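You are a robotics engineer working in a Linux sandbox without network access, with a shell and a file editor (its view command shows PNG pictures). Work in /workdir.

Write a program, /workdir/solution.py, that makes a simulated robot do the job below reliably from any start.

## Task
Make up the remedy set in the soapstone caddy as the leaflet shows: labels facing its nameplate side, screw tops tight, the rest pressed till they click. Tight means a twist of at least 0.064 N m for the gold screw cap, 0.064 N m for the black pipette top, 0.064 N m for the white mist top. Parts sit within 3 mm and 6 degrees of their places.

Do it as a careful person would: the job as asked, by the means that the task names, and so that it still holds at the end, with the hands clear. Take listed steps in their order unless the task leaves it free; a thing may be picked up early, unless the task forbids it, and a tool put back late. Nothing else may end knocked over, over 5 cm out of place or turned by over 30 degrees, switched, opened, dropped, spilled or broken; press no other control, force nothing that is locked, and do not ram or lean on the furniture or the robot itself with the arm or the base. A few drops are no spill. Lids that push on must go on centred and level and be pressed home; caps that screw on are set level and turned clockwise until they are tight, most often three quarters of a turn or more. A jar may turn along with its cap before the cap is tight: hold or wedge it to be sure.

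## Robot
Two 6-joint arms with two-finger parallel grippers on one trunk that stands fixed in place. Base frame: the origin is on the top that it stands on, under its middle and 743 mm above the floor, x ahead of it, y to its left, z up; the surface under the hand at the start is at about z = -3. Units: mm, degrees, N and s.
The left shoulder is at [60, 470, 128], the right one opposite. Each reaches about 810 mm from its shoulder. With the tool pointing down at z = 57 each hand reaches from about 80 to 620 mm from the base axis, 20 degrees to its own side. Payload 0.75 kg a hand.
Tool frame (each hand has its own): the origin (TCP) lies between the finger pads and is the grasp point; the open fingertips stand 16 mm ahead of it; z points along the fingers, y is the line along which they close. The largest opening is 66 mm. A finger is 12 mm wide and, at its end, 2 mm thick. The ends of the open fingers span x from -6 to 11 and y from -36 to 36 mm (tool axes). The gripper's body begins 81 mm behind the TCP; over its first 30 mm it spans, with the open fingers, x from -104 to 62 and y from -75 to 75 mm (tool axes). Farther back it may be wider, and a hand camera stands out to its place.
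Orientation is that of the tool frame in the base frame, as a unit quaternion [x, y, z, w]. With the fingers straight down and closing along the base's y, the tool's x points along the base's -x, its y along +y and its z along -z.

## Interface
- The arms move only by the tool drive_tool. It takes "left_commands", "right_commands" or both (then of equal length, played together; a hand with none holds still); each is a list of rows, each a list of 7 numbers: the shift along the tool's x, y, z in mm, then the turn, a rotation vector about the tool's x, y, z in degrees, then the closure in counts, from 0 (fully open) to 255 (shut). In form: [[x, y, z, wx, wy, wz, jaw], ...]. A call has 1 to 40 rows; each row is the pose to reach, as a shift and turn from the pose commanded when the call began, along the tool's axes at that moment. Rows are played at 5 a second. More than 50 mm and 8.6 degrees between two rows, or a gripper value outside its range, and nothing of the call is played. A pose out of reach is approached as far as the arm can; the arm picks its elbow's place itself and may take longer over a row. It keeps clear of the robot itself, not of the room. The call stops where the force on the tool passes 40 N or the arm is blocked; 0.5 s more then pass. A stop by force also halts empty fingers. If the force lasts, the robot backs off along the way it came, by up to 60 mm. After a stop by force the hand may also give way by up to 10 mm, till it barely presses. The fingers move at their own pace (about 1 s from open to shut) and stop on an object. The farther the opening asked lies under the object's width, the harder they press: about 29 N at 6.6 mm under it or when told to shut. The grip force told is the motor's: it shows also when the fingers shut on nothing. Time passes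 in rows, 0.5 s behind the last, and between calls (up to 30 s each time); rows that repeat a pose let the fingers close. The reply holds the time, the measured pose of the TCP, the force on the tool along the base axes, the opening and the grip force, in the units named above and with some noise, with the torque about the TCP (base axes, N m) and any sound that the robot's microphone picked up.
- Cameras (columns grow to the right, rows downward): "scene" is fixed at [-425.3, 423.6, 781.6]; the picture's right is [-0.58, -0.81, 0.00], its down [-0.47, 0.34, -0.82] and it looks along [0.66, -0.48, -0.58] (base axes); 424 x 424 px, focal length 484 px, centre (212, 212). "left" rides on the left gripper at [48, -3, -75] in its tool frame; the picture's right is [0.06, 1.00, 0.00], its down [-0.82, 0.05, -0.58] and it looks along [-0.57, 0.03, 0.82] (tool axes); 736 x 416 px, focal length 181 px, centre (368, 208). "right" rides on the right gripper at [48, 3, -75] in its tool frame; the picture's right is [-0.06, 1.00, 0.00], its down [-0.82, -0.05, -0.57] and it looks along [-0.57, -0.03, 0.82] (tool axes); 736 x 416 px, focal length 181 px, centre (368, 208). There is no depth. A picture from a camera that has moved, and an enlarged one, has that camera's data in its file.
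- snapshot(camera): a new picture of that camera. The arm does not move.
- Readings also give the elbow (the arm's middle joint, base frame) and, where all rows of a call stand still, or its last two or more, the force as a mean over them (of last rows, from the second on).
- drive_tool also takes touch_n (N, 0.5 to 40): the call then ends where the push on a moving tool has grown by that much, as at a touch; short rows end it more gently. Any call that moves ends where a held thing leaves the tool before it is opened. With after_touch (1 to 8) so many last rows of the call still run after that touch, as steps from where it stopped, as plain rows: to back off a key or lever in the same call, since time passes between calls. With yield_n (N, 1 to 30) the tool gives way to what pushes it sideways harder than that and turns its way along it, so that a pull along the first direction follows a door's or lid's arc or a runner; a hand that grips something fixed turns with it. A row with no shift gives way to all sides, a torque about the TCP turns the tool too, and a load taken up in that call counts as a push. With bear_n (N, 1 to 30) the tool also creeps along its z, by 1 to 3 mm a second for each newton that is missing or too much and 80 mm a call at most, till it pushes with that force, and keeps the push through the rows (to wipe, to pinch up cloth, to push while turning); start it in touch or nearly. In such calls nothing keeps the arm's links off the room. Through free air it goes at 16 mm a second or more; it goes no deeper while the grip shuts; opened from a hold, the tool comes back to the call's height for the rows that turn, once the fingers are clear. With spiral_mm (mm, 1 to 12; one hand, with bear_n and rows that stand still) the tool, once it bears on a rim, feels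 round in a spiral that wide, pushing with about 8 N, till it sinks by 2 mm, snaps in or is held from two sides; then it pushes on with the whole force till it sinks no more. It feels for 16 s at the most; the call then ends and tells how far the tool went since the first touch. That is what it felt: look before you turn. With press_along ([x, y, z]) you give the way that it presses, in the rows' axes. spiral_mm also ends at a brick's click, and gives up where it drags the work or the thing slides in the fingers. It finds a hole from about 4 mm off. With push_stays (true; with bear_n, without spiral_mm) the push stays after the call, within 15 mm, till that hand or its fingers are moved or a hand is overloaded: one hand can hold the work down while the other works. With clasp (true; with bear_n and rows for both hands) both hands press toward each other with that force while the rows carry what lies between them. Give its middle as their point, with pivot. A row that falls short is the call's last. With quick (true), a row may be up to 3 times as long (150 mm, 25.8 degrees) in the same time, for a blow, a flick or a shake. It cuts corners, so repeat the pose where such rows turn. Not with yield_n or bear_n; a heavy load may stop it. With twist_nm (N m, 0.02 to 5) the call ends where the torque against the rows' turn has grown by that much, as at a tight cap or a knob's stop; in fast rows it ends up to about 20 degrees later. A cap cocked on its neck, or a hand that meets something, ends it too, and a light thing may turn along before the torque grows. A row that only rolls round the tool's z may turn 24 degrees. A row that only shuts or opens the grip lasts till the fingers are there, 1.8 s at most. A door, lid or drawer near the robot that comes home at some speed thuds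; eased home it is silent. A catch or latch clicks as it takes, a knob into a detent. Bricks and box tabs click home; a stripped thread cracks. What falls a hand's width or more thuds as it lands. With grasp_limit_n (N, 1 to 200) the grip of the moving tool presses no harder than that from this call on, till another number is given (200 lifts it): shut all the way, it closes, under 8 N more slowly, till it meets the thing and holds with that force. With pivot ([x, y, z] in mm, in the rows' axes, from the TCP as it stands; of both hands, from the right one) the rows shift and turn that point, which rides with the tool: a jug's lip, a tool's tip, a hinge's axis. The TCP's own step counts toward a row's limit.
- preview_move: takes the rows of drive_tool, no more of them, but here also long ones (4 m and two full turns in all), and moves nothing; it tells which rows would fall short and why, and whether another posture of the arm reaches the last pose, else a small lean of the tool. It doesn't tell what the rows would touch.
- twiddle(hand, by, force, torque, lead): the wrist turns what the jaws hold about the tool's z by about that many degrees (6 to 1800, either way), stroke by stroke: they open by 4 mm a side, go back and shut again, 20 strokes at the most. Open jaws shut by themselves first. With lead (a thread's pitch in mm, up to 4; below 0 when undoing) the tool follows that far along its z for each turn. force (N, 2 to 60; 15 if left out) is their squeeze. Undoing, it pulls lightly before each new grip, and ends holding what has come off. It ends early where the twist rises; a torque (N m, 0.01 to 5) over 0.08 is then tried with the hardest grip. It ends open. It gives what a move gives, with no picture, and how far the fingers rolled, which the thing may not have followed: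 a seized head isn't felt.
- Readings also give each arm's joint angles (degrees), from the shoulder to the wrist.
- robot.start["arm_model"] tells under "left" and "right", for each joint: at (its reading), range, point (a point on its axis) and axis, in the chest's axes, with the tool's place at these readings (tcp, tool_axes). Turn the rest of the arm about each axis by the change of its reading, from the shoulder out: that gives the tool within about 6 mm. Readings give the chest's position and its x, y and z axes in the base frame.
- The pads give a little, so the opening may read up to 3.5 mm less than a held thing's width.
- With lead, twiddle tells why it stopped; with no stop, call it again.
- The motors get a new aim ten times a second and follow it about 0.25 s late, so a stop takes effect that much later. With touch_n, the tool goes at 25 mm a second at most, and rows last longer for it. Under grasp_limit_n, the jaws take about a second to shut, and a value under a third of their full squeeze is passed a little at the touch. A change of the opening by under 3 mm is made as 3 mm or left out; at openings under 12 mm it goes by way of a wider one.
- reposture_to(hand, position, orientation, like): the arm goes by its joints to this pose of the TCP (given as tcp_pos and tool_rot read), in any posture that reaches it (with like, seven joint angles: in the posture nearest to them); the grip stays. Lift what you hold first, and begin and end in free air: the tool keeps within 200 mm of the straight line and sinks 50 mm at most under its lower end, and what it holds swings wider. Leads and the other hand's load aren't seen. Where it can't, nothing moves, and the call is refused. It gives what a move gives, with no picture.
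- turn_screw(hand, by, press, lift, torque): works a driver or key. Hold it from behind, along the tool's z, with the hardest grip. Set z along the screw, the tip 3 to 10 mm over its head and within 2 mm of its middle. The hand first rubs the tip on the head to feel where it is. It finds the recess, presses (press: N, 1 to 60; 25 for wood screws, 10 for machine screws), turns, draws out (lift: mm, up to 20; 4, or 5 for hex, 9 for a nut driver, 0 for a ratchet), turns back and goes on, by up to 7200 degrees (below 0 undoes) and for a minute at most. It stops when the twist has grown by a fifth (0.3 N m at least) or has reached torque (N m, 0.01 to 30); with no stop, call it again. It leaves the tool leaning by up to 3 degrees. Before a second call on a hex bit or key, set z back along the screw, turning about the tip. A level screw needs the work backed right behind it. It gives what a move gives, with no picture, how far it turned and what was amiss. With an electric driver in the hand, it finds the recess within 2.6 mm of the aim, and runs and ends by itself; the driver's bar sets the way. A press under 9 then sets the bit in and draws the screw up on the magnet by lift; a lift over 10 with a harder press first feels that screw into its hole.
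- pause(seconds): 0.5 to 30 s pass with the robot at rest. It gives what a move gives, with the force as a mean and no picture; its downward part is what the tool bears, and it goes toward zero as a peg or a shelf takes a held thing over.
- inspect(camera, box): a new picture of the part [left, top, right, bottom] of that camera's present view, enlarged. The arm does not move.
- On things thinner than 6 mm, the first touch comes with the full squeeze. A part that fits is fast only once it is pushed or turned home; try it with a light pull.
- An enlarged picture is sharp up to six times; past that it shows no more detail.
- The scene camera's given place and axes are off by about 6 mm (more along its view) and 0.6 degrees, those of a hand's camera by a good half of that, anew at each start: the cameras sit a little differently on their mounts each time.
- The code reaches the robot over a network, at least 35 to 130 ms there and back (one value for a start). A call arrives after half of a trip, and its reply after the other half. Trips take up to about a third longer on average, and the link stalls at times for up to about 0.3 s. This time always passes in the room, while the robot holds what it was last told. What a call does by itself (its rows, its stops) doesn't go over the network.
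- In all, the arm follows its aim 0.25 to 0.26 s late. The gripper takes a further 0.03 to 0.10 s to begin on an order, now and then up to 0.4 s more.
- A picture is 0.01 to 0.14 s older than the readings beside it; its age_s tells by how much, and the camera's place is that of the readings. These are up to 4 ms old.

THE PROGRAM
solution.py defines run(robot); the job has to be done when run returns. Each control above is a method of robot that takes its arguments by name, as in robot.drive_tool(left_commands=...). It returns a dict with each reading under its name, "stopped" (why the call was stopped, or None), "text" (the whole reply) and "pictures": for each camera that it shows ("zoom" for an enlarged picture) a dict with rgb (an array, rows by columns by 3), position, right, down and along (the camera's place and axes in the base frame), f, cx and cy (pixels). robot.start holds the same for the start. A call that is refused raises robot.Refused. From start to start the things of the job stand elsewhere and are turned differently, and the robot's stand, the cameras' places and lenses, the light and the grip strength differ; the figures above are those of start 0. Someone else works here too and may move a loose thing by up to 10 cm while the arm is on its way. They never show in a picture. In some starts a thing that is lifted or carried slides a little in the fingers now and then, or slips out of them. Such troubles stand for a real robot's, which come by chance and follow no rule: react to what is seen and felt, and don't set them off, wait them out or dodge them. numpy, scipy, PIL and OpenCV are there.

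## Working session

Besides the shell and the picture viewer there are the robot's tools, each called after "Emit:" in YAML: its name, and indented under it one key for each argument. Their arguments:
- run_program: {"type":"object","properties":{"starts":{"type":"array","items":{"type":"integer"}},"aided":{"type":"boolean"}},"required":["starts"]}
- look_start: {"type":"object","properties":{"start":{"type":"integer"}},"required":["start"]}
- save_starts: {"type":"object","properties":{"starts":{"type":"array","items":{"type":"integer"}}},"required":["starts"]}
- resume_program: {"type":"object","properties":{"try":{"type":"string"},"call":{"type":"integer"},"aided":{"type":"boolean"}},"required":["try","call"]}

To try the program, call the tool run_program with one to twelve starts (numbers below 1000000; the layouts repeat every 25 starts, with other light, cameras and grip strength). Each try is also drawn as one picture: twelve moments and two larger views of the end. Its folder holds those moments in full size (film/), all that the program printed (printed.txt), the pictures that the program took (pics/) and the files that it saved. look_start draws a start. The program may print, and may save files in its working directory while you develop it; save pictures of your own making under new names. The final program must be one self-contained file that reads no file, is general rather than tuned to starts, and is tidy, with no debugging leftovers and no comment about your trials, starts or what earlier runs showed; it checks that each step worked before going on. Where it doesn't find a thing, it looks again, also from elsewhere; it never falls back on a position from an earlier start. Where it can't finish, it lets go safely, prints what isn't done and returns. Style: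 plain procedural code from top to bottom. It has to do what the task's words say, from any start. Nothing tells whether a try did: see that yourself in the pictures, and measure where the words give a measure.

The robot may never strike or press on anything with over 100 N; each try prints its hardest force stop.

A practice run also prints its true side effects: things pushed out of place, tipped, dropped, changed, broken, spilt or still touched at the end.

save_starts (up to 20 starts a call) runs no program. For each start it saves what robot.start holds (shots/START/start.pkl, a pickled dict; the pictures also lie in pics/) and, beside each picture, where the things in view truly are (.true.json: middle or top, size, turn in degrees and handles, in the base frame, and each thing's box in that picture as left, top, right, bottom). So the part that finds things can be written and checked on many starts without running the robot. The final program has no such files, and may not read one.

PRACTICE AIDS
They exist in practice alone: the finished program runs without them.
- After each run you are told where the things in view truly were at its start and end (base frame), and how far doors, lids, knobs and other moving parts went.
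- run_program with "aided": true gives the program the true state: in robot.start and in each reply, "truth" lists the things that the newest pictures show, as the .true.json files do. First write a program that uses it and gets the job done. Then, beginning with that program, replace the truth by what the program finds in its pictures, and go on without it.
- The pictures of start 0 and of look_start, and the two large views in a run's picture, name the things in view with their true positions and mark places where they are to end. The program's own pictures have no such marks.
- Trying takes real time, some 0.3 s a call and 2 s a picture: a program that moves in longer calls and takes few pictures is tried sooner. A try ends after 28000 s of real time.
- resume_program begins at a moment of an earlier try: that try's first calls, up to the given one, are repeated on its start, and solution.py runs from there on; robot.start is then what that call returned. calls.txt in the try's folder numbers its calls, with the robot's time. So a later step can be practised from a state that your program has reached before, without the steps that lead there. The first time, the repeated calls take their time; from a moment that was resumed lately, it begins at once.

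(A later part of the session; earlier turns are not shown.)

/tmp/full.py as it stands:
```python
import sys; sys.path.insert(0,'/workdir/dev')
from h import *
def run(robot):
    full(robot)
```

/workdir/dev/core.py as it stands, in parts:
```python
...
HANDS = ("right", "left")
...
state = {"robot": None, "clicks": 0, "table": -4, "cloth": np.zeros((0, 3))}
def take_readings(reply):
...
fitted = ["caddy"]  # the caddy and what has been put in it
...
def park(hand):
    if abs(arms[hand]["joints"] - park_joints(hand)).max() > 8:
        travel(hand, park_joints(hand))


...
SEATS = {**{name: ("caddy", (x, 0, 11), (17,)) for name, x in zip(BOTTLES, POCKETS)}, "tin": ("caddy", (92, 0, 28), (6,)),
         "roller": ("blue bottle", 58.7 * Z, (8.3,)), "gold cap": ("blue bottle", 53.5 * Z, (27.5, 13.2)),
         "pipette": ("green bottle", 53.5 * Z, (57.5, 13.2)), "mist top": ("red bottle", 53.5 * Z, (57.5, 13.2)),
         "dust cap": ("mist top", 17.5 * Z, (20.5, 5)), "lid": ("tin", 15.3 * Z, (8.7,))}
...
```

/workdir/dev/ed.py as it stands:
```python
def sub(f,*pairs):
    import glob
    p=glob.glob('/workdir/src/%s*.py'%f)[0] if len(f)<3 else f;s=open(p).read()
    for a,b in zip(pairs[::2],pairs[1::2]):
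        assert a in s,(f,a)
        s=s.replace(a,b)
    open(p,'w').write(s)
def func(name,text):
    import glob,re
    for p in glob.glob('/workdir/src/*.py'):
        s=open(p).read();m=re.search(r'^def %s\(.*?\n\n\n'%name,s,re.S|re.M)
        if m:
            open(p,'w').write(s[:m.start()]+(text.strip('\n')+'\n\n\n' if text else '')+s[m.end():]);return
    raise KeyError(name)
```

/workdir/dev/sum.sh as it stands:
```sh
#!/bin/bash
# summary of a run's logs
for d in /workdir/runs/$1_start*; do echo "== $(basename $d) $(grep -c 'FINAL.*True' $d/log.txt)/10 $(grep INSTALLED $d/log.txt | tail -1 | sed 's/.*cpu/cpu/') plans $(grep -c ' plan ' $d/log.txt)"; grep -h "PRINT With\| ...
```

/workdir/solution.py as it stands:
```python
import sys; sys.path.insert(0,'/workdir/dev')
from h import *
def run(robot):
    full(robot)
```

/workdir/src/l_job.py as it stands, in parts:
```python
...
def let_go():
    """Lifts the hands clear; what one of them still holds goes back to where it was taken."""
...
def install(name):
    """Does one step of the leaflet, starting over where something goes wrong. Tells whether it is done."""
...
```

```bash
cd /workdir/dev; cat >> ../src/l_job.py <<'EOF'
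def persist(step):
    """Carries out a step, up to three times where something goes wrong. Tells whether it got through."""
    for _ in range(3):
        try:
            step()
            return True
        except (RuntimeError, state["robot"].Refused) as trouble:
            print("Trying again:", trouble)
    return False


def stand_clear():
    let_go()
    for hand in HANDS:
        park(hand)


def run(robot):
    state["robot"] = robot
    take_readings(robot.start)
    if persist(get_ready) and persist(calibrate) and persist(survey):
        for name, (base, _, _) in SEATS.items():
            if base in fitted and (name != "gold cap" or "roller" in fitted) and install(name):
                fitted.append(name)
    persist(stand_clear)
    missing = [name for name in SEATS if name not in fitted]
    print("Not done: " + ", ".join(missing) if missing else "The remedy set is made up.")


EOF
python3 - <<'EOF'
from ed import *
sub('/workdir/dev/sum.sh','PRINT With\\|','PRINT [WT]\\|')
EOF
grep -n "begin(" *.py | head; python3 build.py; time python3 fake.py ../runs/034_start106; cp core.py ../solution.py
```

```text
core.py:914:def begin(robot):
core.py:1395:    begin(robot)
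034_start106 |blue l0/0 |gree l15/34 |red  l~0/0 r0/0 |tin l~0/0 r0/0 |roll r44/45 |gold 
  !! With the gold cap: there is no room to grip the gold cap |pipe r25/65 |mist r0/0 |dust r0/0 |lid r0/0
real	0m18.330s
user	0m18.047s
sys	0m0.280s
```

Emit:
run_program:
  starts: [202,216]

```text
start 202: the program ran to its end; ended at 1501 s after 1130 calls; force stops 0; side effects: none; picture: runs/035_start202/film.png
truly, at the start (base frame, mm): soapstone caddy middle [299.0, -76.0, 12.0], turned -71.0 degrees; blue square bottle middle [350.0, 281.0, 36.0], turned -91.0 degrees; green square bottle middle [312.0, 127.0, 36.0], turned -105.0 degrees; red square bottle middle [269.0, 271.0, 36.0], turned 57.0 degrees; open balm tin middle [268.0, 213.0, 15.0], turned -91.0 degrees; roller ball insert middle [164.0, -346.0, 2.0], turned -104.0 degrees; gold screw cap middle [271.0, -262.0, 15.0], turned -161.0 degrees; black pipette top middle [244.0, -511.0, 11.0], turned -129.0 degrees; white mist top middle [313.0, -352.0, 54.0], turned -94.0 degrees; red dust cap middle [497.0, -345.0, 8.0], turned 61.0 degrees; orange tin lid middle [64.0, -172.0, 1.0], turned -31.0 degrees; leaflet middle [529.0, -45.0, 127.0], turned -97.0 degrees; bottle board middle [308.0, 212.0, -1.0], turned -91.0 degrees; cap holder middle [271.0, -349.0, 26.0], turned -94.0 degrees; purple cloth middle [540.0, 321.0, 13.0], its own corners [[572.0, 358.0, -3.0], [604.0, 234.0, -5.0], [530.0, 346.0, 35.0], [505.0, 423.0, -5.0]], 27% lying open
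truly, at the end (base frame, mm): soapstone caddy middle [299.0, -76.0, 12.0], turned -71.0 degrees; blue square bottle middle [268.0, 15.0, 39.0], turned -74.0 degrees; green square bottle middle [287.0, -42.0, 39.0], turned -74.0 degrees; red square bottle middle [307.0, -99.0, 39.0], turned -72.0 degrees; open balm tin middle [328.0, -164.0, 35.0], turned 57.0 degrees; roller ball insert middle [268.0, 15.0, 76.0], turned -177.0 degrees; gold screw cap middle [268.0, 15.0, 76.0], turned 16.0 degrees; black pipette top middle [287.0, -42.0, 58.0], turned -13.0 degrees; white mist top middle [307.0, -99.0, 55.0], turned -159.0 degrees; red dust cap middle [307.0, -99.0, 89.0], turned 92.0 degrees; orange tin lid middle [328.0, -164.0, 44.0], turned -179.0 degrees; yellow t-shirt middle [322.0, 475.0, 29.0], its own corners (two of the hem, then the upper outer ends) [[261.0, 476.0, -4.0], [319.0, 478.0, -4.0], [350.0, 380.0, -4.0], [283.0, 548.0, -4.0]], the middle of its top edge [404.0, 455.0, -4.0], 19% lying open; cap holder middle [271.0, -349.0, 26.0], turned -94.0 degrees; bottle board middle [308.0, 212.0, -1.0], turned -91.0 degrees; purple cloth middle [540.0, 321.0, 13.0], its own corners [[572.0, 358.0, -3.0], [604.0, 234.0, -5.0], [530.0, 346.0, 35.0], [505.0, 423.0, -5.0]], 27% lying open
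The remedy set is made up.

start 216: the program ran to its end; ended at 1443 s after 1096 calls; force stops 0; side effects: none; picture: runs/035_start216/film.png
truly, at the start (base frame, mm): soapstone caddy middle [304.0, -48.0, 9.0], turned -92.0 degrees; blue square bottle middle [339.0, 289.0, 34.0], turned -90.0 degrees; green square bottle middle [393.0, 368.0, 26.0], turned 110.0 degrees; red square bottle middle [425.0, 195.0, 7.0], turned -105.0 degrees; open balm tin middle [258.0, 219.0, 12.0], turned -90.0 degrees; roller ball insert middle [388.0, -209.0, 0.0], turned -83.0 degrees; gold screw cap middle [162.0, -93.0, 5.0], turned 142.0 degrees; black pipette top middle [291.0, -268.0, 13.0], turned 128.0 degrees; white mist top middle [338.0, -341.0, 51.0], turned -90.0 degrees; red dust cap middle [78.0, -137.0, 5.0], turned -77.0 degrees; orange tin lid middle [424.0, -463.0, -2.0], turned -9.0 degrees; cap holder middle [296.0, -341.0, 23.0], turned -90.0 degrees; leaflet middle [523.0, -85.0, 125.0], turned -91.0 degrees; bottle board middle [298.0, 219.0, -4.0], turned -90.0 degrees
truly, at the end (base frame, mm): soapstone caddy middle [304.0, -48.0, 9.0], turned -92.0 degrees; blue square bottle middle [307.0, 48.0, 37.0], turned -94.0 degrees; green square bottle middle [305.0, -12.0, 37.0], turned -94.0 degrees; red square bottle middle [303.0, -72.0, 37.0], turned -94.0 degrees; open balm tin middle [300.0, -140.0, 32.0], turned -18.0 degrees; roller ball insert middle [307.0, 48.0, 74.0], turned 167.0 degrees; gold screw cap middle [307.0, 48.0, 73.0], turned -4.0 degrees; black pipette top middle [305.0, -12.0, 56.0], turned -4.0 degrees; white mist top middle [303.0, -72.0, 53.0], turned 161.0 degrees; red dust cap middle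 [303.0, -72.0, 87.0], turned -134.0 degrees; orange tin lid middle [300.0, -140.0, 42.0], turned 94.0 degrees; yellow t-shirt middle [298.0, 485.0, 27.0], its own corners (two of the hem, then the upper outer ends) [[237.0, 482.0, -6.0], [294.0, 488.0, -6.0], [331.0, 391.0, -7.0], [255.0, 555.0, -7.0]], the middle of its top edge [381.0, 470.0, -6.0], 19% lying open; cap holder middle [296.0, -341.0, 23.0], turned -90.0 degrees; bottle board middle [298.0, 219.0, -4.0], turned -90.0 degrees; purple cloth middle [525.0, 344.0, 10.0], its own corners [[554.0, 383.0, -5.0], [594.0, 261.0, -7.0], [513.0, 368.0, 33.0], [483.0, 444.0, -7.0]], 27% lying open
The remedy set is made up.
```

View /workdir/runs/035_start202/film.png

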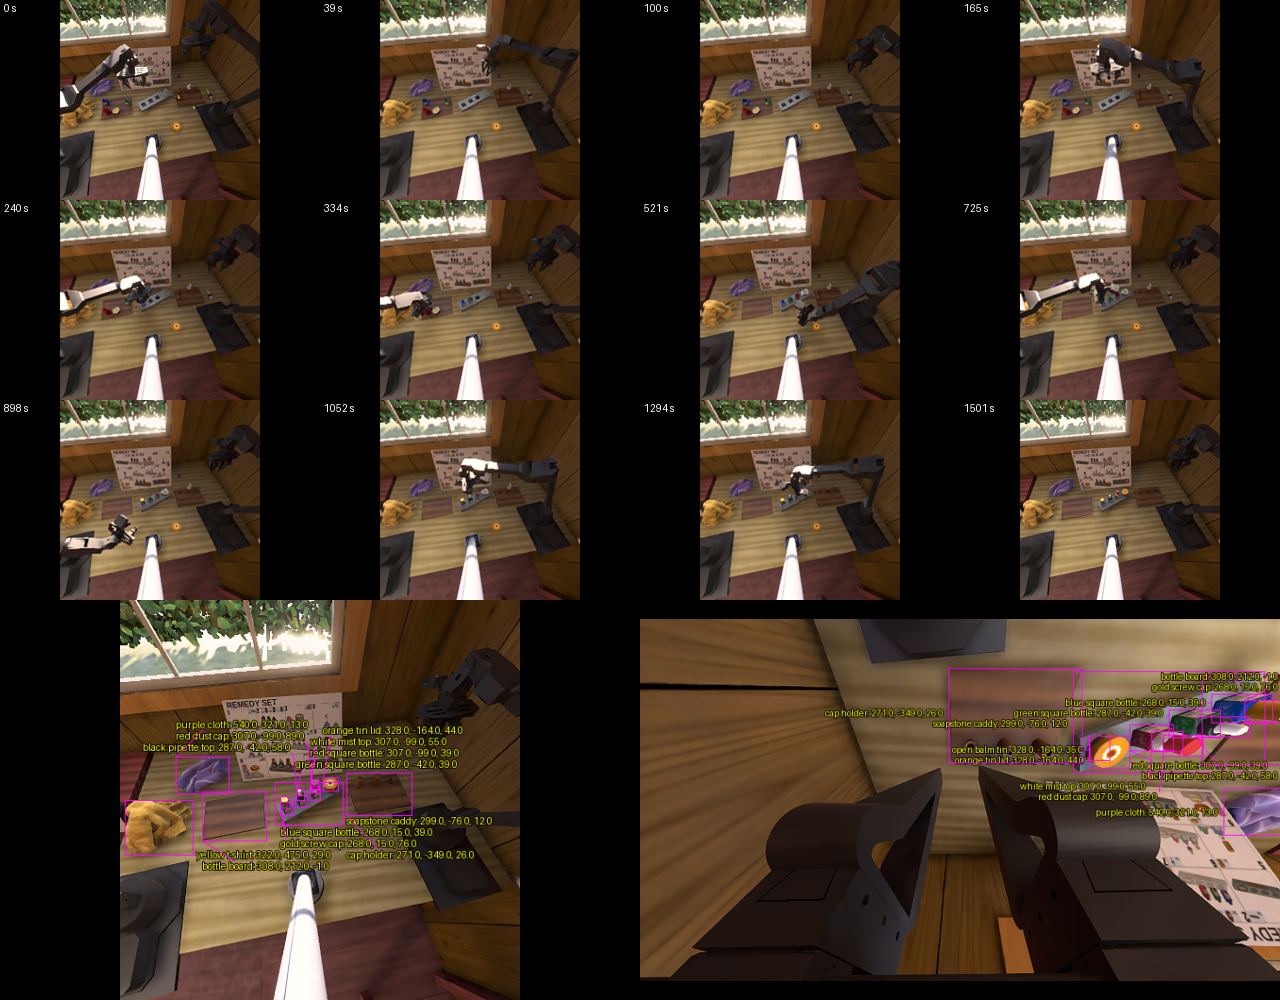

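```bash
cd /workdir; cp solution.py /tmp/sol_035.py; cp /tmp/full.py solution.py; du -sh runs; df -h /workdir | tail -1
```

```text
3.1G	runs
/dev/vda        252G  4.9G   77G   6% /
```

Emit:
run_program:
  starts: [100,103,105,107,108,109,110,112,114,121]
  aided: true

```text
start 100: the program ran to its end; ended at 1466 s after 1127 calls; force stops 0; side effects: none; picture: runs/036_start100/film.png
truly, at the start (base frame, mm): soapstone caddy middle [305.0, -83.0, 14.0], turned -90.0 degrees; blue square bottle middle [352.0, 285.0, 38.0], turned -92.0 degrees; green square bottle middle [378.0, 3.0, 30.0], turned 69.0 degrees; red square bottle middle [117.0, -126.0, 30.0], turned -32.0 degrees; open balm tin middle [270.0, 218.0, 17.0], turned -92.0 degrees; roller ball insert middle [206.0, -470.0, 4.0], turned -138.0 degrees; gold screw cap middle [202.0, -173.0, 9.0], turned 33.0 degrees; black pipette top middle [291.0, -421.0, 17.0], turned -84.0 degrees; white mist top middle [345.0, -363.0, 56.0], turned -90.0 degrees; red dust cap middle [192.0, -111.0, 10.0], turned 55.0 degrees; orange tin lid middle [537.0, -417.0, 3.0], turned 119.0 degrees; bottle board middle [310.0, 216.0, 1.0], turned -92.0 degrees; leaflet middle [559.0, -119.0, 129.0], turned -76.0 degrees; cap holder middle [303.0, -363.0, 28.0], turned -90.0 degrees; purple cloth middle [533.0, 321.0, 15.0], its own corners [[562.0, 361.0, -1.0], [602.0, 238.0, -3.0], [521.0, 346.0, 37.0], [491.0, 421.0, -3.0]], 27% lying open
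truly, at the end (base frame, mm): soapstone caddy middle [304.0, -83.0, 14.0], turned -90.0 degrees; blue square bottle middle [305.0, 13.0, 41.0], turned -93.0 degrees; green square bottle middle [305.0, -47.0, 41.0], turned -92.0 degrees; red square bottle middle [305.0, -107.0, 41.0], turned -92.0 degrees; open balm tin middle [305.0, -174.0, 37.0], turned 25.0 degrees; gold screw cap middle [305.0, 13.0, 78.0], turned 23.0 degrees; black pipette top middle [305.0, -47.0, 60.0], turned -18.0 degrees; white mist top middle [305.0, -107.0, 57.0], turned 101.0 degrees; red dust cap middle [305.0, -107.0, 91.0], turned 29.0 degrees; orange tin lid middle [305.0, -174.0, 46.0], turned -167.0 degrees; yellow t-shirt middle [306.0, 462.0, 31.0], its own corners (two of the hem, then the upper outer ends) [[245.0, 460.0, -2.0], [303.0, 465.0, -2.0], [339.0, 369.0, -2.0], [263.0, 533.0, -2.0]], the middle of its top edge [389.0, 448.0, -2.0], 19% lying open; cap holder middle [303.0, -362.0, 28.0], turned -91.0 degrees; bottle board middle [310.0, 216.0, 1.0], turned -92.0 degrees; purple cloth middle [533.0, 321.0, 15.0], its own corners [[562.0, 361.0, -1.0], [602.0, 238.0, -3.0], [521.0, 346.0, 37.0], [491.0, 421.0, -3.0]], 27% lying open

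start 103: the program ran to its end; ended at 1417 s after 1077 calls; force stops 0; side effects: none; picture: runs/036_start103/film.png
truly, at the start (base frame, mm): soapstone caddy middle [371.0, -3.0, 16.0], turned -88.0 degrees; blue square bottle middle [375.0, 343.0, 40.0], turned -82.0 degrees; green square bottle middle [368.0, 197.0, 40.0], turned 50.0 degrees; red square bottle middle [478.0, 241.0, 14.0], turned 162.0 degrees; open balm tin middle [306.0, 262.0, 19.0], turned -82.0 degrees; roller ball insert middle [249.0, -352.0, 6.0], turned 174.0 degrees; gold screw cap middle [218.0, -52.0, 11.0], turned 99.0 degrees; black pipette top middle [287.0, -156.0, 11.0], turned -108.0 degrees; white mist top middle [408.0, -305.0, 58.0], turned -87.0 degrees; red dust cap middle [340.0, -207.0, 20.0], turned -129.0 degrees; orange tin lid middle [469.0, -492.0, 5.0], turned -128.0 degrees; bottle board middle [346.0, 268.0, 3.0], turned -82.0 degrees; cap holder middle [366.0, -307.0, 30.0], turned -87.0 degrees; leaflet middle [596.0, -16.0, 131.0], turned -86.0 degrees; purple cloth middle [558.0, 389.0, 17.0], its own corners [[586.0, 430.0, 1.0], [632.0, 309.0, -1.0], [545.0, 412.0, 39.0], [511.0, 486.0, -1.0]], 27% lying open
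truly, at the end (base frame, mm): soapstone caddy middle [371.0, -3.0, 16.0], turned -88.0 degrees; blue square bottle middle [367.0, 93.0, 43.0], turned -90.0 degrees; green square bottle middle [369.0, 33.0, 43.0], turned -90.0 degrees; red square bottle middle [372.0, -27.0, 43.0], turned -89.0 degrees; open balm tin middle [374.0, -95.0, 39.0], turned -22.0 degrees; roller ball insert middle [367.0, 93.0, 80.0], turned -166.0 degrees; gold screw cap middle [367.0, 93.0, 80.0], turned 28.0 degrees; black pipette top middle [369.0, 33.0, 62.0], turned 16.0 degrees; white mist top middle [372.0, -27.0, 59.0], turned -96.0 degrees; red dust cap middle [372.0, -27.0, 93.0], turned -25.0 degrees; orange tin lid middle [374.0, -95.0, 48.0], turned 152.0 degrees; yellow t-shirt middle [324.0, 517.0, 33.0], its own corners (two of the hem, then the upper outer ends) [[263.0, 511.0, 0.0], [320.0, 520.0, 0.0], [362.0, 426.0, 0.0], [277.0, 585.0, 0.0]], the middle of its top edge [408.0, 507.0, 0.0], 19% lying open; cap holder middle [366.0, -307.0, 30.0], turned -87.0 degrees; bottle board middle [346.0, 268.0, 3.0], turned -82.0 degrees; purple cloth middle [558.0, 389.0, 17.0], its own corners [[586.0, 430.0, 1.0], [632.0, 309.0, -1.0], [545.0, 412.0, 39.0], [511.0, 486.0, -1.0]], 27% lying open

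start 105: the program ran to its end; ended at 1436 s after 1057 calls; force stops 0; side effects: none; picture: runs/036_start105/film.png
truly, at the start (base frame, mm): soapstone caddy middle [349.0, -56.0, 15.0], turned -93.0 degrees; blue square bottle middle [382.0, 287.0, 39.0], turned -92.0 degrees; green square bottle middle [465.0, 271.0, 31.0], turned 88.0 degrees; red square bottle middle [446.0, -70.0, 31.0], turned 113.0 degrees; open balm tin middle [300.0, 220.0, 18.0], turned -92.0 degrees; roller ball insert middle [396.0, -525.0, 5.0], turned -114.0 degrees; gold screw cap middle [514.0, -375.0, 10.0], turned -66.0 degrees; black pipette top middle [247.0, -420.0, 14.0], turned -44.0 degrees; white mist top middle [397.0, -351.0, 57.0], turned -88.0 degrees; red dust cap middle [449.0, -188.0, 11.0], turned -18.0 degrees; orange tin lid middle [269.0, -298.0, 11.0], turned -14.0 degrees; cap holder middle [355.0, -352.0, 29.0], turned -88.0 degrees; bottle board middle [339.0, 219.0, 2.0], turned -92.0 degrees; leaflet middle [605.0, -29.0, 130.0], turned -85.0 degrees; purple cloth middle [558.0, 340.0, 16.0], its own corners [[587.0, 381.0, 0.0], [631.0, 259.0, -2.0], [546.0, 364.0, 38.0], [513.0, 438.0, -2.0]], 27% lying open
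truly, at the end (base frame, mm): soapstone caddy middle [349.0, -56.0, 15.0], turned -94.0 degrees; blue square bottle middle [355.0, 40.0, 42.0], turned -96.0 degrees; green square bottle middle [351.0, -20.0, 42.0], turned -95.0 degrees; red square bottle middle [348.0, -80.0, 42.0], turned -95.0 degrees; open balm tin middle [344.0, -148.0, 38.0], turned 62.0 degrees; gold screw cap middle [355.0, 40.0, 79.0], turned 9.0 degrees; black pipette top middle [351.0, -20.0, 61.0], turned -21.0 degrees; white mist top middle [348.0, -80.0, 59.0], turned 29.0 degrees; red dust cap middle [348.0, -80.0, 92.0], turned -107.0 degrees; orange tin lid middle [344.0, -148.0, 47.0], turned -78.0 degrees; yellow t-shirt middle [327.0, 472.0, 32.0], its own corners (two of the hem, then the upper outer ends) [[266.0, 468.0, -1.0], [323.0, 475.0, -1.0], [363.0, 380.0, -1.0], [281.0, 541.0, -1.0]], the middle of its top edge [410.0, 461.0, -1.0], 19% lying open; cap holder middle [354.0, -352.0, 29.0], turned -88.0 degrees; bottle board middle [339.0, 219.0, 2.0], turned -92.0 degrees; purple cloth middle [558.0, 340.0, 16.0], its own corners [[587.0, 381.0, 0.0], [631.0, 259.0, -2.0], [546.0, 364.0, 38.0], [513.0, 438.0, -2.0]], 27% lying open

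start 107: the program ran to its end; ended at 1464 s after 1120 calls; force stops 0; side effects: none; picture: runs/036_start107/film.png
truly, at the start (base frame, mm): soapstone caddy middle [312.0, -54.0, 12.0], turned -89.0 degrees; blue square bottle middle [347.0, 283.0, 36.0], turned -84.0 degrees; green square bottle middle [393.0, 35.0, 28.0], turned 46.0 degrees; red square bottle middle [428.0, -80.0, 28.0], turned -72.0 degrees; open balm tin middle [274.0, 206.0, 15.0], turned -84.0 degrees; roller ball insert middle [395.0, -205.0, 2.0], turned -14.0 degrees; gold screw cap middle [372.0, -417.0, 15.0], turned 56.0 degrees; black pipette top middle [209.0, -461.0, 12.0], turned -76.0 degrees; white mist top middle [396.0, -363.0, 54.0], turned -87.0 degrees; red dust cap middle [369.0, -226.0, 7.0], turned 3.0 degrees; leaflet middle [578.0, -31.0, 127.0], turned -81.0 degrees; bottle board middle [314.0, 210.0, -1.0], turned -84.0 degrees; cap holder middle [354.0, -365.0, 26.0], turned -87.0 degrees; purple cloth middle [527.0, 346.0, 12.0], its own corners [[555.0, 387.0, -3.0], [601.0, 267.0, -5.0], [514.0, 370.0, 35.0], [480.0, 444.0, -5.0]], 27% lying open
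truly, at the end (base frame, mm): soapstone caddy middle [312.0, -54.0, 12.0], turned -89.0 degrees; blue square bottle middle [311.0, 42.0, 39.0], turned -92.0 degrees; green square bottle middle [312.0, -18.0, 39.0], turned -92.0 degrees; red square bottle middle [312.0, -78.0, 39.0], turned -90.0 degrees; open balm tin middle [313.0, -146.0, 35.0], turned 42.0 degrees; roller ball insert middle [311.0, 42.0, 76.0], turned -166.0 degrees; gold screw cap middle [311.0, 42.0, 76.0], turned 38.0 degrees; black pipette top middle [312.0, -18.0, 58.0], turned 13.0 degrees; white mist top middle [312.0, -78.0, 55.0], turned 14.0 degrees; red dust cap middle [312.0, -78.0, 89.0], turned -53.0 degrees; orange tin lid middle [313.0, -146.0, 44.0], turned 120.0 degrees; yellow t-shirt middle [293.0, 474.0, 29.0], its own corners (two of the hem, then the upper outer ends) [[232.0, 469.0, -4.0], [289.0, 477.0, -4.0], [332.0, 383.0, -4.0], [246.0, 542.0, -4.0]], the middle of its top edge [377.0, 464.0, -4.0], 19% lying open; cap holder middle [354.0, -365.0, 26.0], turned -87.0 degrees; bottle board middle [314.0, 210.0, -1.0], turned -84.0 degrees; purple cloth middle [527.0, 346.0, 12.0], its own corners [[555.0, 387.0, -3.0], [601.0, 267.0, -5.0], [514.0, 370.0, 35.0], [480.0, 444.0, -5.0]], 27% lying open

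start 108: the program ran to its end; ended at 1490 s after 1136 calls; force stops 0; side effects: none; picture: runs/036_start108/film.png
truly, at the start (base frame, mm): soapstone caddy middle [362.0, -47.0, 8.0], turned -103.0 degrees; blue square bottle middle [341.0, 303.0, 32.0], turned -73.0 degrees; green square bottle middle [345.0, 148.0, 32.0], turned -14.0 degrees; red square bottle middle [433.0, 325.0, 6.0], turned 108.0 degrees; open balm tin middle [284.0, 213.0, 11.0], turned -73.0 degrees; roller ball insert middle [324.0, -416.0, 6.0], turned 117.0 degrees; gold screw cap middle [470.0, -194.0, 3.0], turned -115.0 degrees; black pipette top middle [209.0, -115.0, 7.0], turned 175.0 degrees; white mist top middle [420.0, -315.0, 50.0], turned -75.0 degrees; red dust cap middle [197.0, -276.0, 4.0], turned 137.0 degrees; orange tin lid middle [402.0, -431.0, 5.0], turned -25.0 degrees; bottle board middle [323.0, 224.0, -5.0], turned -73.0 degrees; leaflet middle [569.0, -29.0, 123.0], turned -84.0 degrees; cap holder middle [379.0, -326.0, 22.0], turned -75.0 degrees; purple cloth middle [515.0, 384.0, 8.0], its own corners [[541.0, 427.0, -7.0], [595.0, 310.0, -9.0], [492.0, 404.0, 34.0], [463.0, 479.0, -9.0]], 27% lying open
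truly, at the end (base frame, mm): soapstone caddy middle [362.0, -47.0, 8.0], turned -103.0 degrees; blue square bottle middle [384.0, 46.0, 35.0], turned -105.0 degrees; green square bottle middle [370.0, -12.0, 35.0], turned -105.0 degrees; red square bottle middle [357.0, -71.0, 35.0], turned -105.0 degrees; open balm tin middle [342.0, -137.0, 31.0], turned 102.0 degrees; gold screw cap middle [384.0, 46.0, 72.0], turned 117.0 degrees; black pipette top middle [370.0, -12.0, 54.0], turned -30.0 degrees; white mist top middle [357.0, -71.0, 52.0], turned -103.0 degrees; red dust cap middle [357.0, -71.0, 85.0], turned -163.0 degrees; orange tin lid middle [342.0, -137.0, 40.0], turned 90.0 degrees; yellow t-shirt middle [274.0, 497.0, 25.0], its own corners (two of the hem, then the upper outer ends) [[213.0, 487.0, -8.0], [270.0, 499.0, -8.0], [318.0, 408.0, -8.0], [222.0, 562.0, -8.0]], the middle of its top edge [358.0, 492.0, -8.0], 19% lying open; cap holder middle [378.0, -327.0, 22.0], turned -75.0 degrees; bottle board middle [323.0, 224.0, -5.0], turned -73.0 degrees; purple cloth middle [515.0, 383.0, 9.0], its own corners [[540.0, 427.0, -7.0], [594.0, 310.0, -8.0], [491.0, 404.0, 33.0], [463.0, 479.0, -9.0]], 27% lying open; linen towel middle [-122.0, -634.0, 223.0], its own corners [[17.0, -605.0, 85.0], [-256.0, -641.0, 88.0], [-254.0, -664.0, 137.0], [18.0, -630.0, 140.0]], 7% lying open

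start 109: the program ran to its end; ended at 1542 s after 1142 calls; force stops 0; side effects: none; picture: runs/036_start109/film.png
truly, at the start (base frame, mm): soapstone caddy middle [310.0, -79.0, 15.0], turned -110.0 degrees; blue square bottle middle [347.0, 294.0, 40.0], turned -83.0 degrees; green square bottle middle [316.0, 155.0, 40.0], turned 157.0 degrees; red square bottle middle [183.0, 268.0, 13.0], turned 114.0 degrees; open balm tin middle [277.0, 215.0, 18.0], turned -83.0 degrees; roller ball insert middle [306.0, -518.0, 6.0], turned -13.0 degrees; gold screw cap middle [358.0, -537.0, 11.0], turned -81.0 degrees; black pipette top middle [301.0, -295.0, 31.0], turned 102.0 degrees; white mist top middle [394.0, -341.0, 57.0], turned -89.0 degrees; red dust cap middle [232.0, -440.0, 11.0], turned 95.0 degrees; orange tin lid middle [314.0, -277.0, 12.0], turned -89.0 degrees; yellow t-shirt middle [294.0, 480.0, 33.0], its own corners (two of the hem, then the upper outer ends) [[233.0, 473.0, 0.0], [290.0, 482.0, 0.0], [333.0, 389.0, -1.0], [246.0, 547.0, -1.0]], the middle of its top edge [378.0, 470.0, 0.0], 19% lying open; cap holder middle [352.0, -342.0, 29.0], turned -89.0 degrees; purple cloth middle [529.0, 354.0, 16.0], its own corners [[557.0, 395.0, 1.0], [604.0, 275.0, -1.0], [516.0, 377.0, 39.0], [482.0, 451.0, -1.0]], 27% lying open; bottle board middle [317.0, 220.0, 2.0], turned -83.0 degrees
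truly, at the end (base frame, mm): soapstone caddy middle [310.0, -79.0, 15.0], turned -110.0 degrees; blue square bottle middle [343.0, 11.0, 43.0], turned -113.0 degrees; green square bottle middle [322.0, -45.0, 43.0], turned -112.0 degrees; red square bottle middle [301.0, -102.0, 43.0], turned -112.0 degrees; open balm tin middle [277.0, -166.0, 38.0], turned 50.0 degrees; gold screw cap middle [343.0, 11.0, 79.0], turned -5.0 degrees; black pipette top middle [322.0, -45.0, 62.0], turned -19.0 degrees; white mist top middle [301.0, -102.0, 59.0], turned -157.0 degrees; red dust cap middle [301.0, -102.0, 93.0], turned 43.0 degrees; orange tin lid middle [277.0, -166.0, 48.0], turned -98.0 degrees; yellow t-shirt middle [294.0, 480.0, 33.0], its own corners (two of the hem, then the upper outer ends) [[233.0, 473.0, 0.0], [290.0, 482.0, 0.0], [333.0, 389.0, -1.0], [246.0, 547.0, -1.0]], the middle of its top edge [378.0, 470.0, 0.0], 19% lying open; cap holder middle [352.0, -342.0, 29.0], turned -90.0 degrees; bottle board middle [317.0, 220.0, 2.0], turned -83.0 degrees; purple cloth middle [529.0, 354.0, 16.0], its own corners [[557.0, 395.0, 1.0], [604.0, 275.0, -1.0], [516.0, 377.0, 39.0], [482.0, 451.0, -1.0]], 27% lying open

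start 110: the program ran to its end; ended at 1523 s after 1089 calls; force stops 1, the hardest at 40 N; side effects: none; picture: runs/036_start110/film.png
truly, at the start (base frame, mm): soapstone caddy middle [301.0, -110.0, 10.0], turned -89.0 degrees; blue square bottle middle [348.0, 229.0, 35.0], turned -90.0 degrees; green square bottle middle [463.0, 112.0, 27.0], turned -160.0 degrees; red square bottle middle [431.0, -13.0, 27.0], turned 169.0 degrees; open balm tin middle [269.0, 158.0, 13.0], turned -90.0 degrees; roller ball insert middle [411.0, -270.0, 1.0], turned 24.0 degrees; gold screw cap middle [205.0, -144.0, 6.0], turned -65.0 degrees; black pipette top middle [427.0, -418.0, 6.0], turned 59.0 degrees; white mist top middle [355.0, -401.0, 52.0], turned -90.0 degrees; red dust cap middle [215.0, -251.0, 6.0], turned 133.0 degrees; orange tin lid middle [268.0, -571.0, -1.0], turned 88.0 degrees; yellow t-shirt middle [305.0, 424.0, 28.0], its own corners (two of the hem, then the upper outer ends) [[244.0, 421.0, -5.0], [301.0, 426.0, -5.0], [340.0, 331.0, -6.0], [261.0, 494.0, -6.0]], the middle of its top edge [388.0, 410.0, -5.0], 19% lying open; cap holder middle [313.0, -402.0, 24.0], turned -90.0 degrees; purple cloth middle [533.0, 286.0, 11.0], its own corners [[563.0, 326.0, -4.0], [604.0, 203.0, -6.0], [522.0, 310.0, 34.0], [491.0, 385.0, -6.0]], 27% lying open; leaflet middle [568.0, -150.0, 126.0], turned -90.0 degrees; bottle board middle [309.0, 158.0, -3.0], turned -90.0 degrees
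truly, at the end (base frame, mm): soapstone caddy middle [301.0, -110.0, 10.0], turned -89.0 degrees; blue square bottle middle [300.0, -14.0, 38.0], turned -92.0 degrees; green square bottle middle [301.0, -74.0, 38.0], turned -92.0 degrees; red square bottle middle [302.0, -134.0, 38.0], turned -91.0 degrees; open balm tin middle [303.0, -203.0, 33.0], turned 4.0 degrees; gold screw cap middle [300.0, -14.0, 74.0], turned 13.0 degrees; black pipette top middle [301.0, -74.0, 57.0], turned 15.0 degrees; white mist top middle [302.0, -134.0, 54.0], turned 71.0 degrees; red dust cap middle [302.0, -134.0, 88.0], turned 79.0 degrees; orange tin lid middle [303.0, -203.0, 43.0], turned 60.0 degrees; yellow t-shirt middle [305.0, 424.0, 28.0], its own corners (two of the hem, then the upper outer ends) [[244.0, 421.0, -5.0], [301.0, 426.0, -5.0], [340.0, 331.0, -6.0], [261.0, 494.0, -6.0]], the middle of its top edge [388.0, 410.0, -5.0], 19% lying open; cap holder middle [313.0, -402.0, 24.0], turned -90.0 degrees; bottle board middle [309.0, 158.0, -3.0], turned -90.0 degrees; purple cloth middle [533.0, 286.0, 11.0], its own corners [[563.0, 326.0, -4.0], [604.0, 203.0, -6.0], [522.0, 310.0, 34.0], [491.0, 385.0, -6.0]], 27% lying open

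start 112: the program ran to its end; ended at 1611 s after 1142 calls; force stops 0; side effects: none; picture: runs/036_start112/film.png
truly, at the start (base frame, mm): soapstone caddy middle [286.0, -95.0, 12.0], turned -106.0 degrees; blue square bottle middle [351.0, 263.0, 37.0], turned -91.0 degrees; green square bottle middle [424.0, 157.0, 29.0], turned 135.0 degrees; red square bottle middle [398.0, 53.0, 29.0], turned 163.0 degrees; open balm tin middle [269.0, 195.0, 15.0], turned -91.0 degrees; roller ball insert middle [190.0, -360.0, 3.0], turned 39.0 degrees; gold screw cap middle [292.0, -431.0, 15.0], turned 138.0 degrees; black pipette top middle [420.0, -442.0, 8.0], turned 142.0 degrees; white mist top middle [341.0, -357.0, 54.0], turned -91.0 degrees; red dust cap middle [328.0, -559.0, 8.0], turned -65.0 degrees; orange tin lid middle [401.0, -504.0, 1.0], turned -174.0 degrees; yellow t-shirt middle [314.0, 459.0, 30.0], its own corners (two of the hem, then the upper outer ends) [[253.0, 458.0, -3.0], [310.0, 462.0, -4.0], [345.0, 365.0, -4.0], [272.0, 531.0, -4.0]], the middle of its top edge [396.0, 443.0, -3.0], 19% lying open; cap holder middle [299.0, -356.0, 26.0], turned -91.0 degrees; purple cloth middle [538.0, 315.0, 13.0], its own corners [[568.0, 354.0, -3.0], [606.0, 230.0, -4.0], [527.0, 339.0, 35.0], [498.0, 415.0, -4.0]], 27% lying open; bottle board middle [309.0, 194.0, -1.0], turned -91.0 degrees; leaflet middle [563.0, -112.0, 128.0], turned -96.0 degrees
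truly, at the end (base frame, mm): soapstone caddy middle [286.0, -95.0, 12.0], turned -106.0 degrees; blue square bottle middle [313.0, -3.0, 40.0], turned -109.0 degrees; green square bottle middle [297.0, -60.0, 40.0], turned -109.0 degrees; red square bottle middle [280.0, -118.0, 40.0], turned -108.0 degrees; open balm tin middle [260.0, -183.0, 35.0], turned -38.0 degrees; gold screw cap middle [313.0, -3.0, 76.0], turned 0.0 degrees; black pipette top middle [297.0, -60.0, 58.0], turned -3.0 degrees; white mist top middle [280.0, -118.0, 56.0], turned -82.0 degrees; red dust cap middle [280.0, -118.0, 89.0], turned -133.0 degrees; orange tin lid middle [260.0, -183.0, 44.0], turned -79.0 degrees; yellow t-shirt middle [314.0, 459.0, 30.0], its own corners (two of the hem, then the upper outer ends) [[253.0, 458.0, -3.0], [310.0, 462.0, -4.0], [345.0, 365.0, -4.0], [272.0, 531.0, -4.0]], the middle of its top edge [396.0, 443.0, -3.0], 19% lying open; cap holder middle [299.0, -356.0, 26.0], turned -91.0 degrees; bottle board middle [310.0, 194.0, -1.0], turned -91.0 degrees; purple cloth middle [538.0, 315.0, 13.0], its own corners [[568.0, 354.0, -3.0], [606.0, 230.0, -4.0], [527.0, 339.0, 35.0], [498.0, 415.0, -4.0]], 27% lying open

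start 114: the program ran to its end; ended at 1604 s after 1206 calls; force stops 0; side effects: none; picture: runs/036_start114/film.png
truly, at the start (base frame, mm): soapstone caddy middle [308.0, -105.0, 15.0], turned -93.0 degrees; blue square bottle middle [415.0, 232.0, 40.0], turned -90.0 degrees; green square bottle middle [430.0, -11.0, 32.0], turned -105.0 degrees; red square bottle middle [255.0, 269.0, 13.0], turned 167.0 degrees; open balm tin middle [335.0, 162.0, 18.0], turned -90.0 degrees; roller ball insert middle [215.0, -383.0, 6.0], turned -123.0 degrees; gold screw cap middle [457.0, -378.0, 11.0], turned -142.0 degrees; black pipette top middle [352.0, -446.0, 31.0], turned 163.0 degrees; white mist top middle [351.0, -380.0, 57.0], turned -97.0 degrees; red dust cap middle [118.0, -184.0, 11.0], turned 27.0 degrees; orange tin lid middle [376.0, -552.0, 4.0], turned 154.0 degrees; yellow t-shirt middle [405.0, 445.0, 33.0], its own corners (two of the hem, then the upper outer ends) [[344.0, 449.0, 0.0], [401.0, 448.0, 0.0], [427.0, 348.0, -1.0], [370.0, 520.0, -1.0]], the middle of its top edge [485.0, 421.0, 0.0], 19% lying open; cap holder middle [309.0, -375.0, 29.0], turned -97.0 degrees; purple cloth middle [614.0, 279.0, 16.0], its own corners [[648.0, 315.0, 1.0], [673.0, 189.0, -1.0], [605.0, 305.0, 39.0], [584.0, 383.0, -1.0]], 27% lying open; leaflet middle [562.0, -137.0, 131.0], turned -98.0 degrees; bottle board middle [375.0, 162.0, 2.0], turned -90.0 degrees
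truly, at the end (base frame, mm): soapstone caddy middle [308.0, -105.0, 15.0], turned -93.0 degrees; blue square bottle middle [313.0, -9.0, 43.0], turned -95.0 degrees; green square bottle middle [310.0, -69.0, 43.0], turned -95.0 degrees; red square bottle middle [307.0, -129.0, 43.0], turned -93.0 degrees; open balm tin middle [304.0, -196.0, 38.0], turned 27.0 degrees; gold screw cap middle [313.0, -9.0, 79.0], turned 8.0 degrees; black pipette top middle [310.0, -69.0, 62.0], turned -3.0 degrees; white mist top middle [307.0, -129.0, 59.0], turned 42.0 degrees; red dust cap middle [307.0, -129.0, 93.0], turned -95.0 degrees; orange tin lid middle [304.0, -196.0, 48.0], turned -170.0 degrees; yellow t-shirt middle [405.0, 445.0, 33.0], its own corners (two of the hem, then the upper outer ends) [[344.0, 449.0, 0.0], [401.0, 448.0, 0.0], [427.0, 348.0, -1.0], [370.0, 520.0, -1.0]], the middle of its top edge [485.0, 421.0, 0.0], 19% lying open; cap holder middle [310.0, -375.0, 29.0], turned -97.0 degrees; bottle board middle [375.0, 162.0, 2.0], turned -90.0 degrees

start 121: the program ran to its end; ended at 1462 s after 1103 calls; force stops 0; side effects: none; picture: runs/036_start121/film.png
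truly, at the start (base frame, mm): soapstone caddy middle [380.0, -25.0, 17.0], turned -84.0 degrees; blue square bottle middle [355.0, 332.0, 42.0], turned -83.0 degrees; green square bottle middle [449.0, 293.0, 15.0], turned 168.0 degrees; red square bottle middle [376.0, 170.0, 42.0], turned -136.0 degrees; open balm tin middle [284.0, 252.0, 20.0], turned -83.0 degrees; roller ball insert middle [477.0, -209.0, 8.0], turned 170.0 degrees; gold screw cap middle [262.0, -64.0, 12.0], turned -50.0 degrees; black pipette top middle [286.0, -198.0, 13.0], turned 140.0 degrees; white mist top middle [435.0, -293.0, 59.0], turned -83.0 degrees; red dust cap middle [290.0, -377.0, 12.0], turned 99.0 degrees; orange tin lid middle [596.0, -323.0, 6.0], turned 67.0 degrees; bottle board middle [324.0, 257.0, 4.0], turned -83.0 degrees; cap holder middle [394.0, -298.0, 31.0], turned -83.0 degrees; leaflet middle [607.0, -29.0, 133.0], turned -84.0 degrees; purple cloth middle [532.0, 410.0, 18.0], its own corners [[557.0, 453.0, 2.0], [612.0, 336.0, 1.0], [518.0, 432.0, 40.0], [479.0, 504.0, 1.0]], 27% lying open; yellow t-shirt middle [290.0, 520.0, 35.0], its own corners (two of the hem, then the upper outer ends) [[229.0, 510.0, 2.0], [286.0, 523.0, 1.0], [335.0, 432.0, 1.0], [238.0, 585.0, 1.0]], the middle of its top edge [374.0, 517.0, 2.0], 19% lying open
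truly, at the end (base frame, mm): soapstone caddy middle [380.0, -25.0, 17.0], turned -84.0 degrees; blue square bottle middle [370.0, 71.0, 45.0], turned -86.0 degrees; green square bottle middle [377.0, 11.0, 45.0], turned -86.0 degrees; red square bottle middle [383.0, -49.0, 45.0], turned -85.0 degrees; open balm tin middle [391.0, -116.0, 40.0], turned -166.0 degrees; gold screw cap middle [370.0, 71.0, 81.0], turned 16.0 degrees; black pipette top middle [377.0, 11.0, 63.0], turned 6.0 degrees; white mist top middle [383.0, -49.0, 61.0], turned -38.0 degrees; red dust cap middle [383.0, -49.0, 94.0], turned -37.0 degrees; orange tin lid middle [391.0, -116.0, 49.0], turned 125.0 degrees; yellow t-shirt middle [290.0, 520.0, 35.0], its own corners (two of the hem, then the upper outer ends) [[229.0, 510.0, 2.0], [286.0, 523.0, 1.0], [335.0, 432.0, 1.0], [238.0, 585.0, 1.0]], the middle of its top edge [374.0, 517.0, 2.0], 19% lying open; bottle board middle [324.0, 257.0, 4.0], turned -83.0 degrees; cap holder middle [394.0, -298.0, 31.0], turned -83.0 degrees; purple cloth middle [532.0, 410.0, 18.0], its own corners [[557.0, 453.0, 2.0], [612.0, 336.0, 1.0], [518.0, 432.0, 39.0], [479.0, 504.0, 1.0]], 27% lying open
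```

```bash
cd /workdir; dev/sum.sh 036 10
```

```text
== 036_start100 10/10 cpu 76 plans 11
1127 PRINT The remedy set is made up.
== 036_start103 10/10 cpu 75 plans 11
1077 PRINT The remedy set is made up.
== 036_start105 10/10 cpu 73 plans 11
1057 PRINT The remedy set is made up.
== 036_start107 10/10 cpu 79 plans 11
1120 PRINT The remedy set is made up.
== 036_start108 10/10 cpu 79 plans 13
1136 PRINT The remedy set is made up.
== 036_start109 10/10 cpu 103 plans 12
1142 PRINT The remedy set is made up.
== 036_start110 10/10 cpu 79 plans 11
302   reply drive_tool {'stopped': 'stopped in row 26 (right hand): the force on the tool passed its limit at 40 N (the readings are from after the st
302 PRINT With the roller: stopped in row 26 (right hand): the force on the tool passed its limit at 40 N (the readings are from after the stop); the 
1089 PRINT The remedy set is made up.
== 036_start112 10/10 cpu 84 plans 13
142   reply drive_tool {'stopped': 'stopped in row 7 (left hand): the held thing left the tool; the commanded pose is now the measured one'}
142 PRINT With the blue bottle: stopped in row 7 (left hand): the held thing left the tool; the commanded pose is now the measured one
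1142 PRINT The remedy set is made up.
== 036_start114 10/10 cpu 91 plans 13
345 PRINT With the red bottle: the red bottle does not go into its place
1206 PRINT The remedy set is made up.
== 036_start121 10/10 cpu 73 plans 12
1103 PRINT The remedy set is made up.
```

```bash
cd /workdir; grep -h "SCREW.*True" runs/036_start*/log.txt | cut -c1-110
```

```text
619 SCREW gold cap True 93 2 7 5 5 3 12 13 17 17 16 3 26 med 0.05
804 SCREW pipette True 91 1 4 2 1 1 3 10 5 9 13 12 41 med 0.04
990 SCREW mist top True 91 6 3 1 6 -3 4 -3 12 10 11 13 52 med 0.03
580 SCREW gold cap True 91 4 4 1 7 4 4 4 7 13 13 13 42 med 0.06
760 SCREW pipette True 91 1 3 1 3 7 2 2 4 8 13 16 30 med 0.04
960 SCREW mist top True 91 3 5 9 2 7 5 3 7 13 14 11 42 med 0.04
565 SCREW gold cap True 91 6 5 0 7 8 2 9 8 16 17 16 31 med 0.04
737 SCREW pipette True 91 2 4 3 4 0 3 5 8 10 16 17 28 med 0.05
915 SCREW mist top True 92 5 0 5 4 4 10 9 11 15 10 20 34 med 0.045
573 SCREW gold cap True 91 5 6 2 3 2 -3 2 9 12 10 9 35 med 0.04
776 SCREW pipette True 91 7 4 11 8 3 6 6 8 16 12 15 35 med 0.05
968 SCREW mist top True 91 11 8 6 7 4 8 6 7 10 14 19 56 med 0.05
622 SCREW gold cap True 91 2 6 3 7 6 4 5 11 13 16 19 30 med 0.05
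819 SCREW pipette True 92 3 5 7 6 4 4 5 6 10 12 13 33 med 0.05
999 SCREW mist top True 91 2 7 1 2 -2 5 3 14 13 8 14 35 med 0.04
581 SCREW gold cap True 92 5 3 1 4 3 6 11 9 11 15 14 25 med 0.045
801 SCREW pipette True 92 3 5 6 0 7 5 8 14 17 18 22 25 med 0.05
990 SCREW mist top True 91 5 4 1 2 3 1 4 4 4 16 15 31 med 0.05
547 SCREW gold cap True 91 6 4 6 7 4 4 4 11 10 16 17 31 med 0.05
759 SCREW pipette True 91 9 3 3 2 -4 2 1 7 6 8 14 32 med 0.04
937 SCREW mist top True 91 0 -2 6 3 -2 2 7 11 11 9 13 23 med 0.04
610 SCREW gold cap True 92 3 6 6 6 3 6 13 6 14 15 18 25 med 0.05
802 SCREW pipette True 92 3 1 6 2 2 6 5 14 16 17 15 31 med 0.05
985 SCREW mist top True 91 5 6 3 6 2 10 3 7 7 13 19 45 med 0.04
709 SCREW gold cap True 92 7 3 2 5 5 2 7 12 11 18 15 39 med 0.05
890 SCREW pipette True 92 7 4 8 7 5 3 6 12 13 17 19 51 med 0.06
1060 SCREW mist top True 91 6 7 8 8 2 8 11 10 15 17 22 46 med 0.07
601 SCREW gold cap True 91 4 2 4 4 4 3 6 10 14 14 18 36 med 0.04
788 SCREW pipette True 91 3 5 3 4 4 4 6 6 10 19 15 30 med 0.04
959 SCREW mist top True 91 2 7 2 3 7 5 8 10 13 11 17 33 med 0.05
```

```bash
cd /workdir; awk '$1>=280 && $1<=345' runs/036_start110/log.txt | cut -c1-330; sed -n '298,305p' runs/036_start110/calls.txt | cut -c1-300
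```

```text
287   settle [ 0.46 -0.26 -0.02] [ 0.1 -0.2  0.2]
288   lower [-0.7  0.5 -0.   0.1  0.1  0. ] [2.6, 1.0, 4.9]
289   lower [ 0.3 -0.3  1.8  0.2 -0.   0.2] [6.5, 3.7, 13.5]
290   jaw 63.6 63.7 0.0 [ 306.7 -207.5   48.5] t154.9
299   fit height_over_seat 0.72 [-0.5  0.3  0.5  0.1 -0.5  0.2]
299   fit height_over_seat 0.69 [-0.6  0.5 -0.2 -0.1 -0.   0. ]
299   fit height_over_seat 0.67 [ 0.2 -0.6 -1.3 -0.1  0.5 -5.4]
299 SEAT tin 0.2 [ 0.2 -0.6  0.2 -0.1  0.5 -5.4] true (array([93. ,  0.4, 23. ]), 91.0, 0)
299 INSTALLED tin True cpu 49
299 CHECKPOINT roller
302   reply drive_tool {'stopped': 'stopped in row 26 (right hand): the force on the tool passed its limit at 40 N (the readings are from after the stop); the commanded pose is now the measured one'}
302 PRINT With the roller: stopped in row 26 (right hand): the force on the tool passed its limit at 40 N (the readings are from after the stop); the commanded pose is now the measured one
316   fit find_caddy 0.61 [-0.  -0.1 -0.2  0.1  0.1  0. ]
324   refine ['roller'] 0.58 [ 409.1 -274.     1.8] t89.2 true ([411.0, -270.0, 1.0], 24.0, 90)
325 plan roller right direct [301. -16.  65.] leans 34.0 55.0
328   fit approach 0.62 [-0.5  0.8  0.2  0.1  0.  -0.4]
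334   settle [-0.04  0.66 -0.7 ] [ 0.2 -0.   0.5]
335   jaw 0 13.6 23.7 [ 406.6 -267.2   13.3] t145.9
339   fit sight_caddy 0.64 [-0.3 -0.3 -0.7 -0.2 -0.  -0.1]
342   fit measure_hold 0.52 [ 0.1  0.2 -0.2 -0.   0.1 -0. ]
342   fit measure_hold 0.62 [ 1.   0.3 -1.6 -0.1  0.3 -0.2]
345   settle [0.12 0.25 0.49] [ 0.1 -0.3 -0.4]
298 444.1 s drive_tool
299 444.2 s inspect
300 444.5 s preview_move
301 444.7 s preview_move
302 450.4 s drive_tool
303 452.6 s drive_tool
304 452.8 s preview_move
305 453.6 s reposture_to
```

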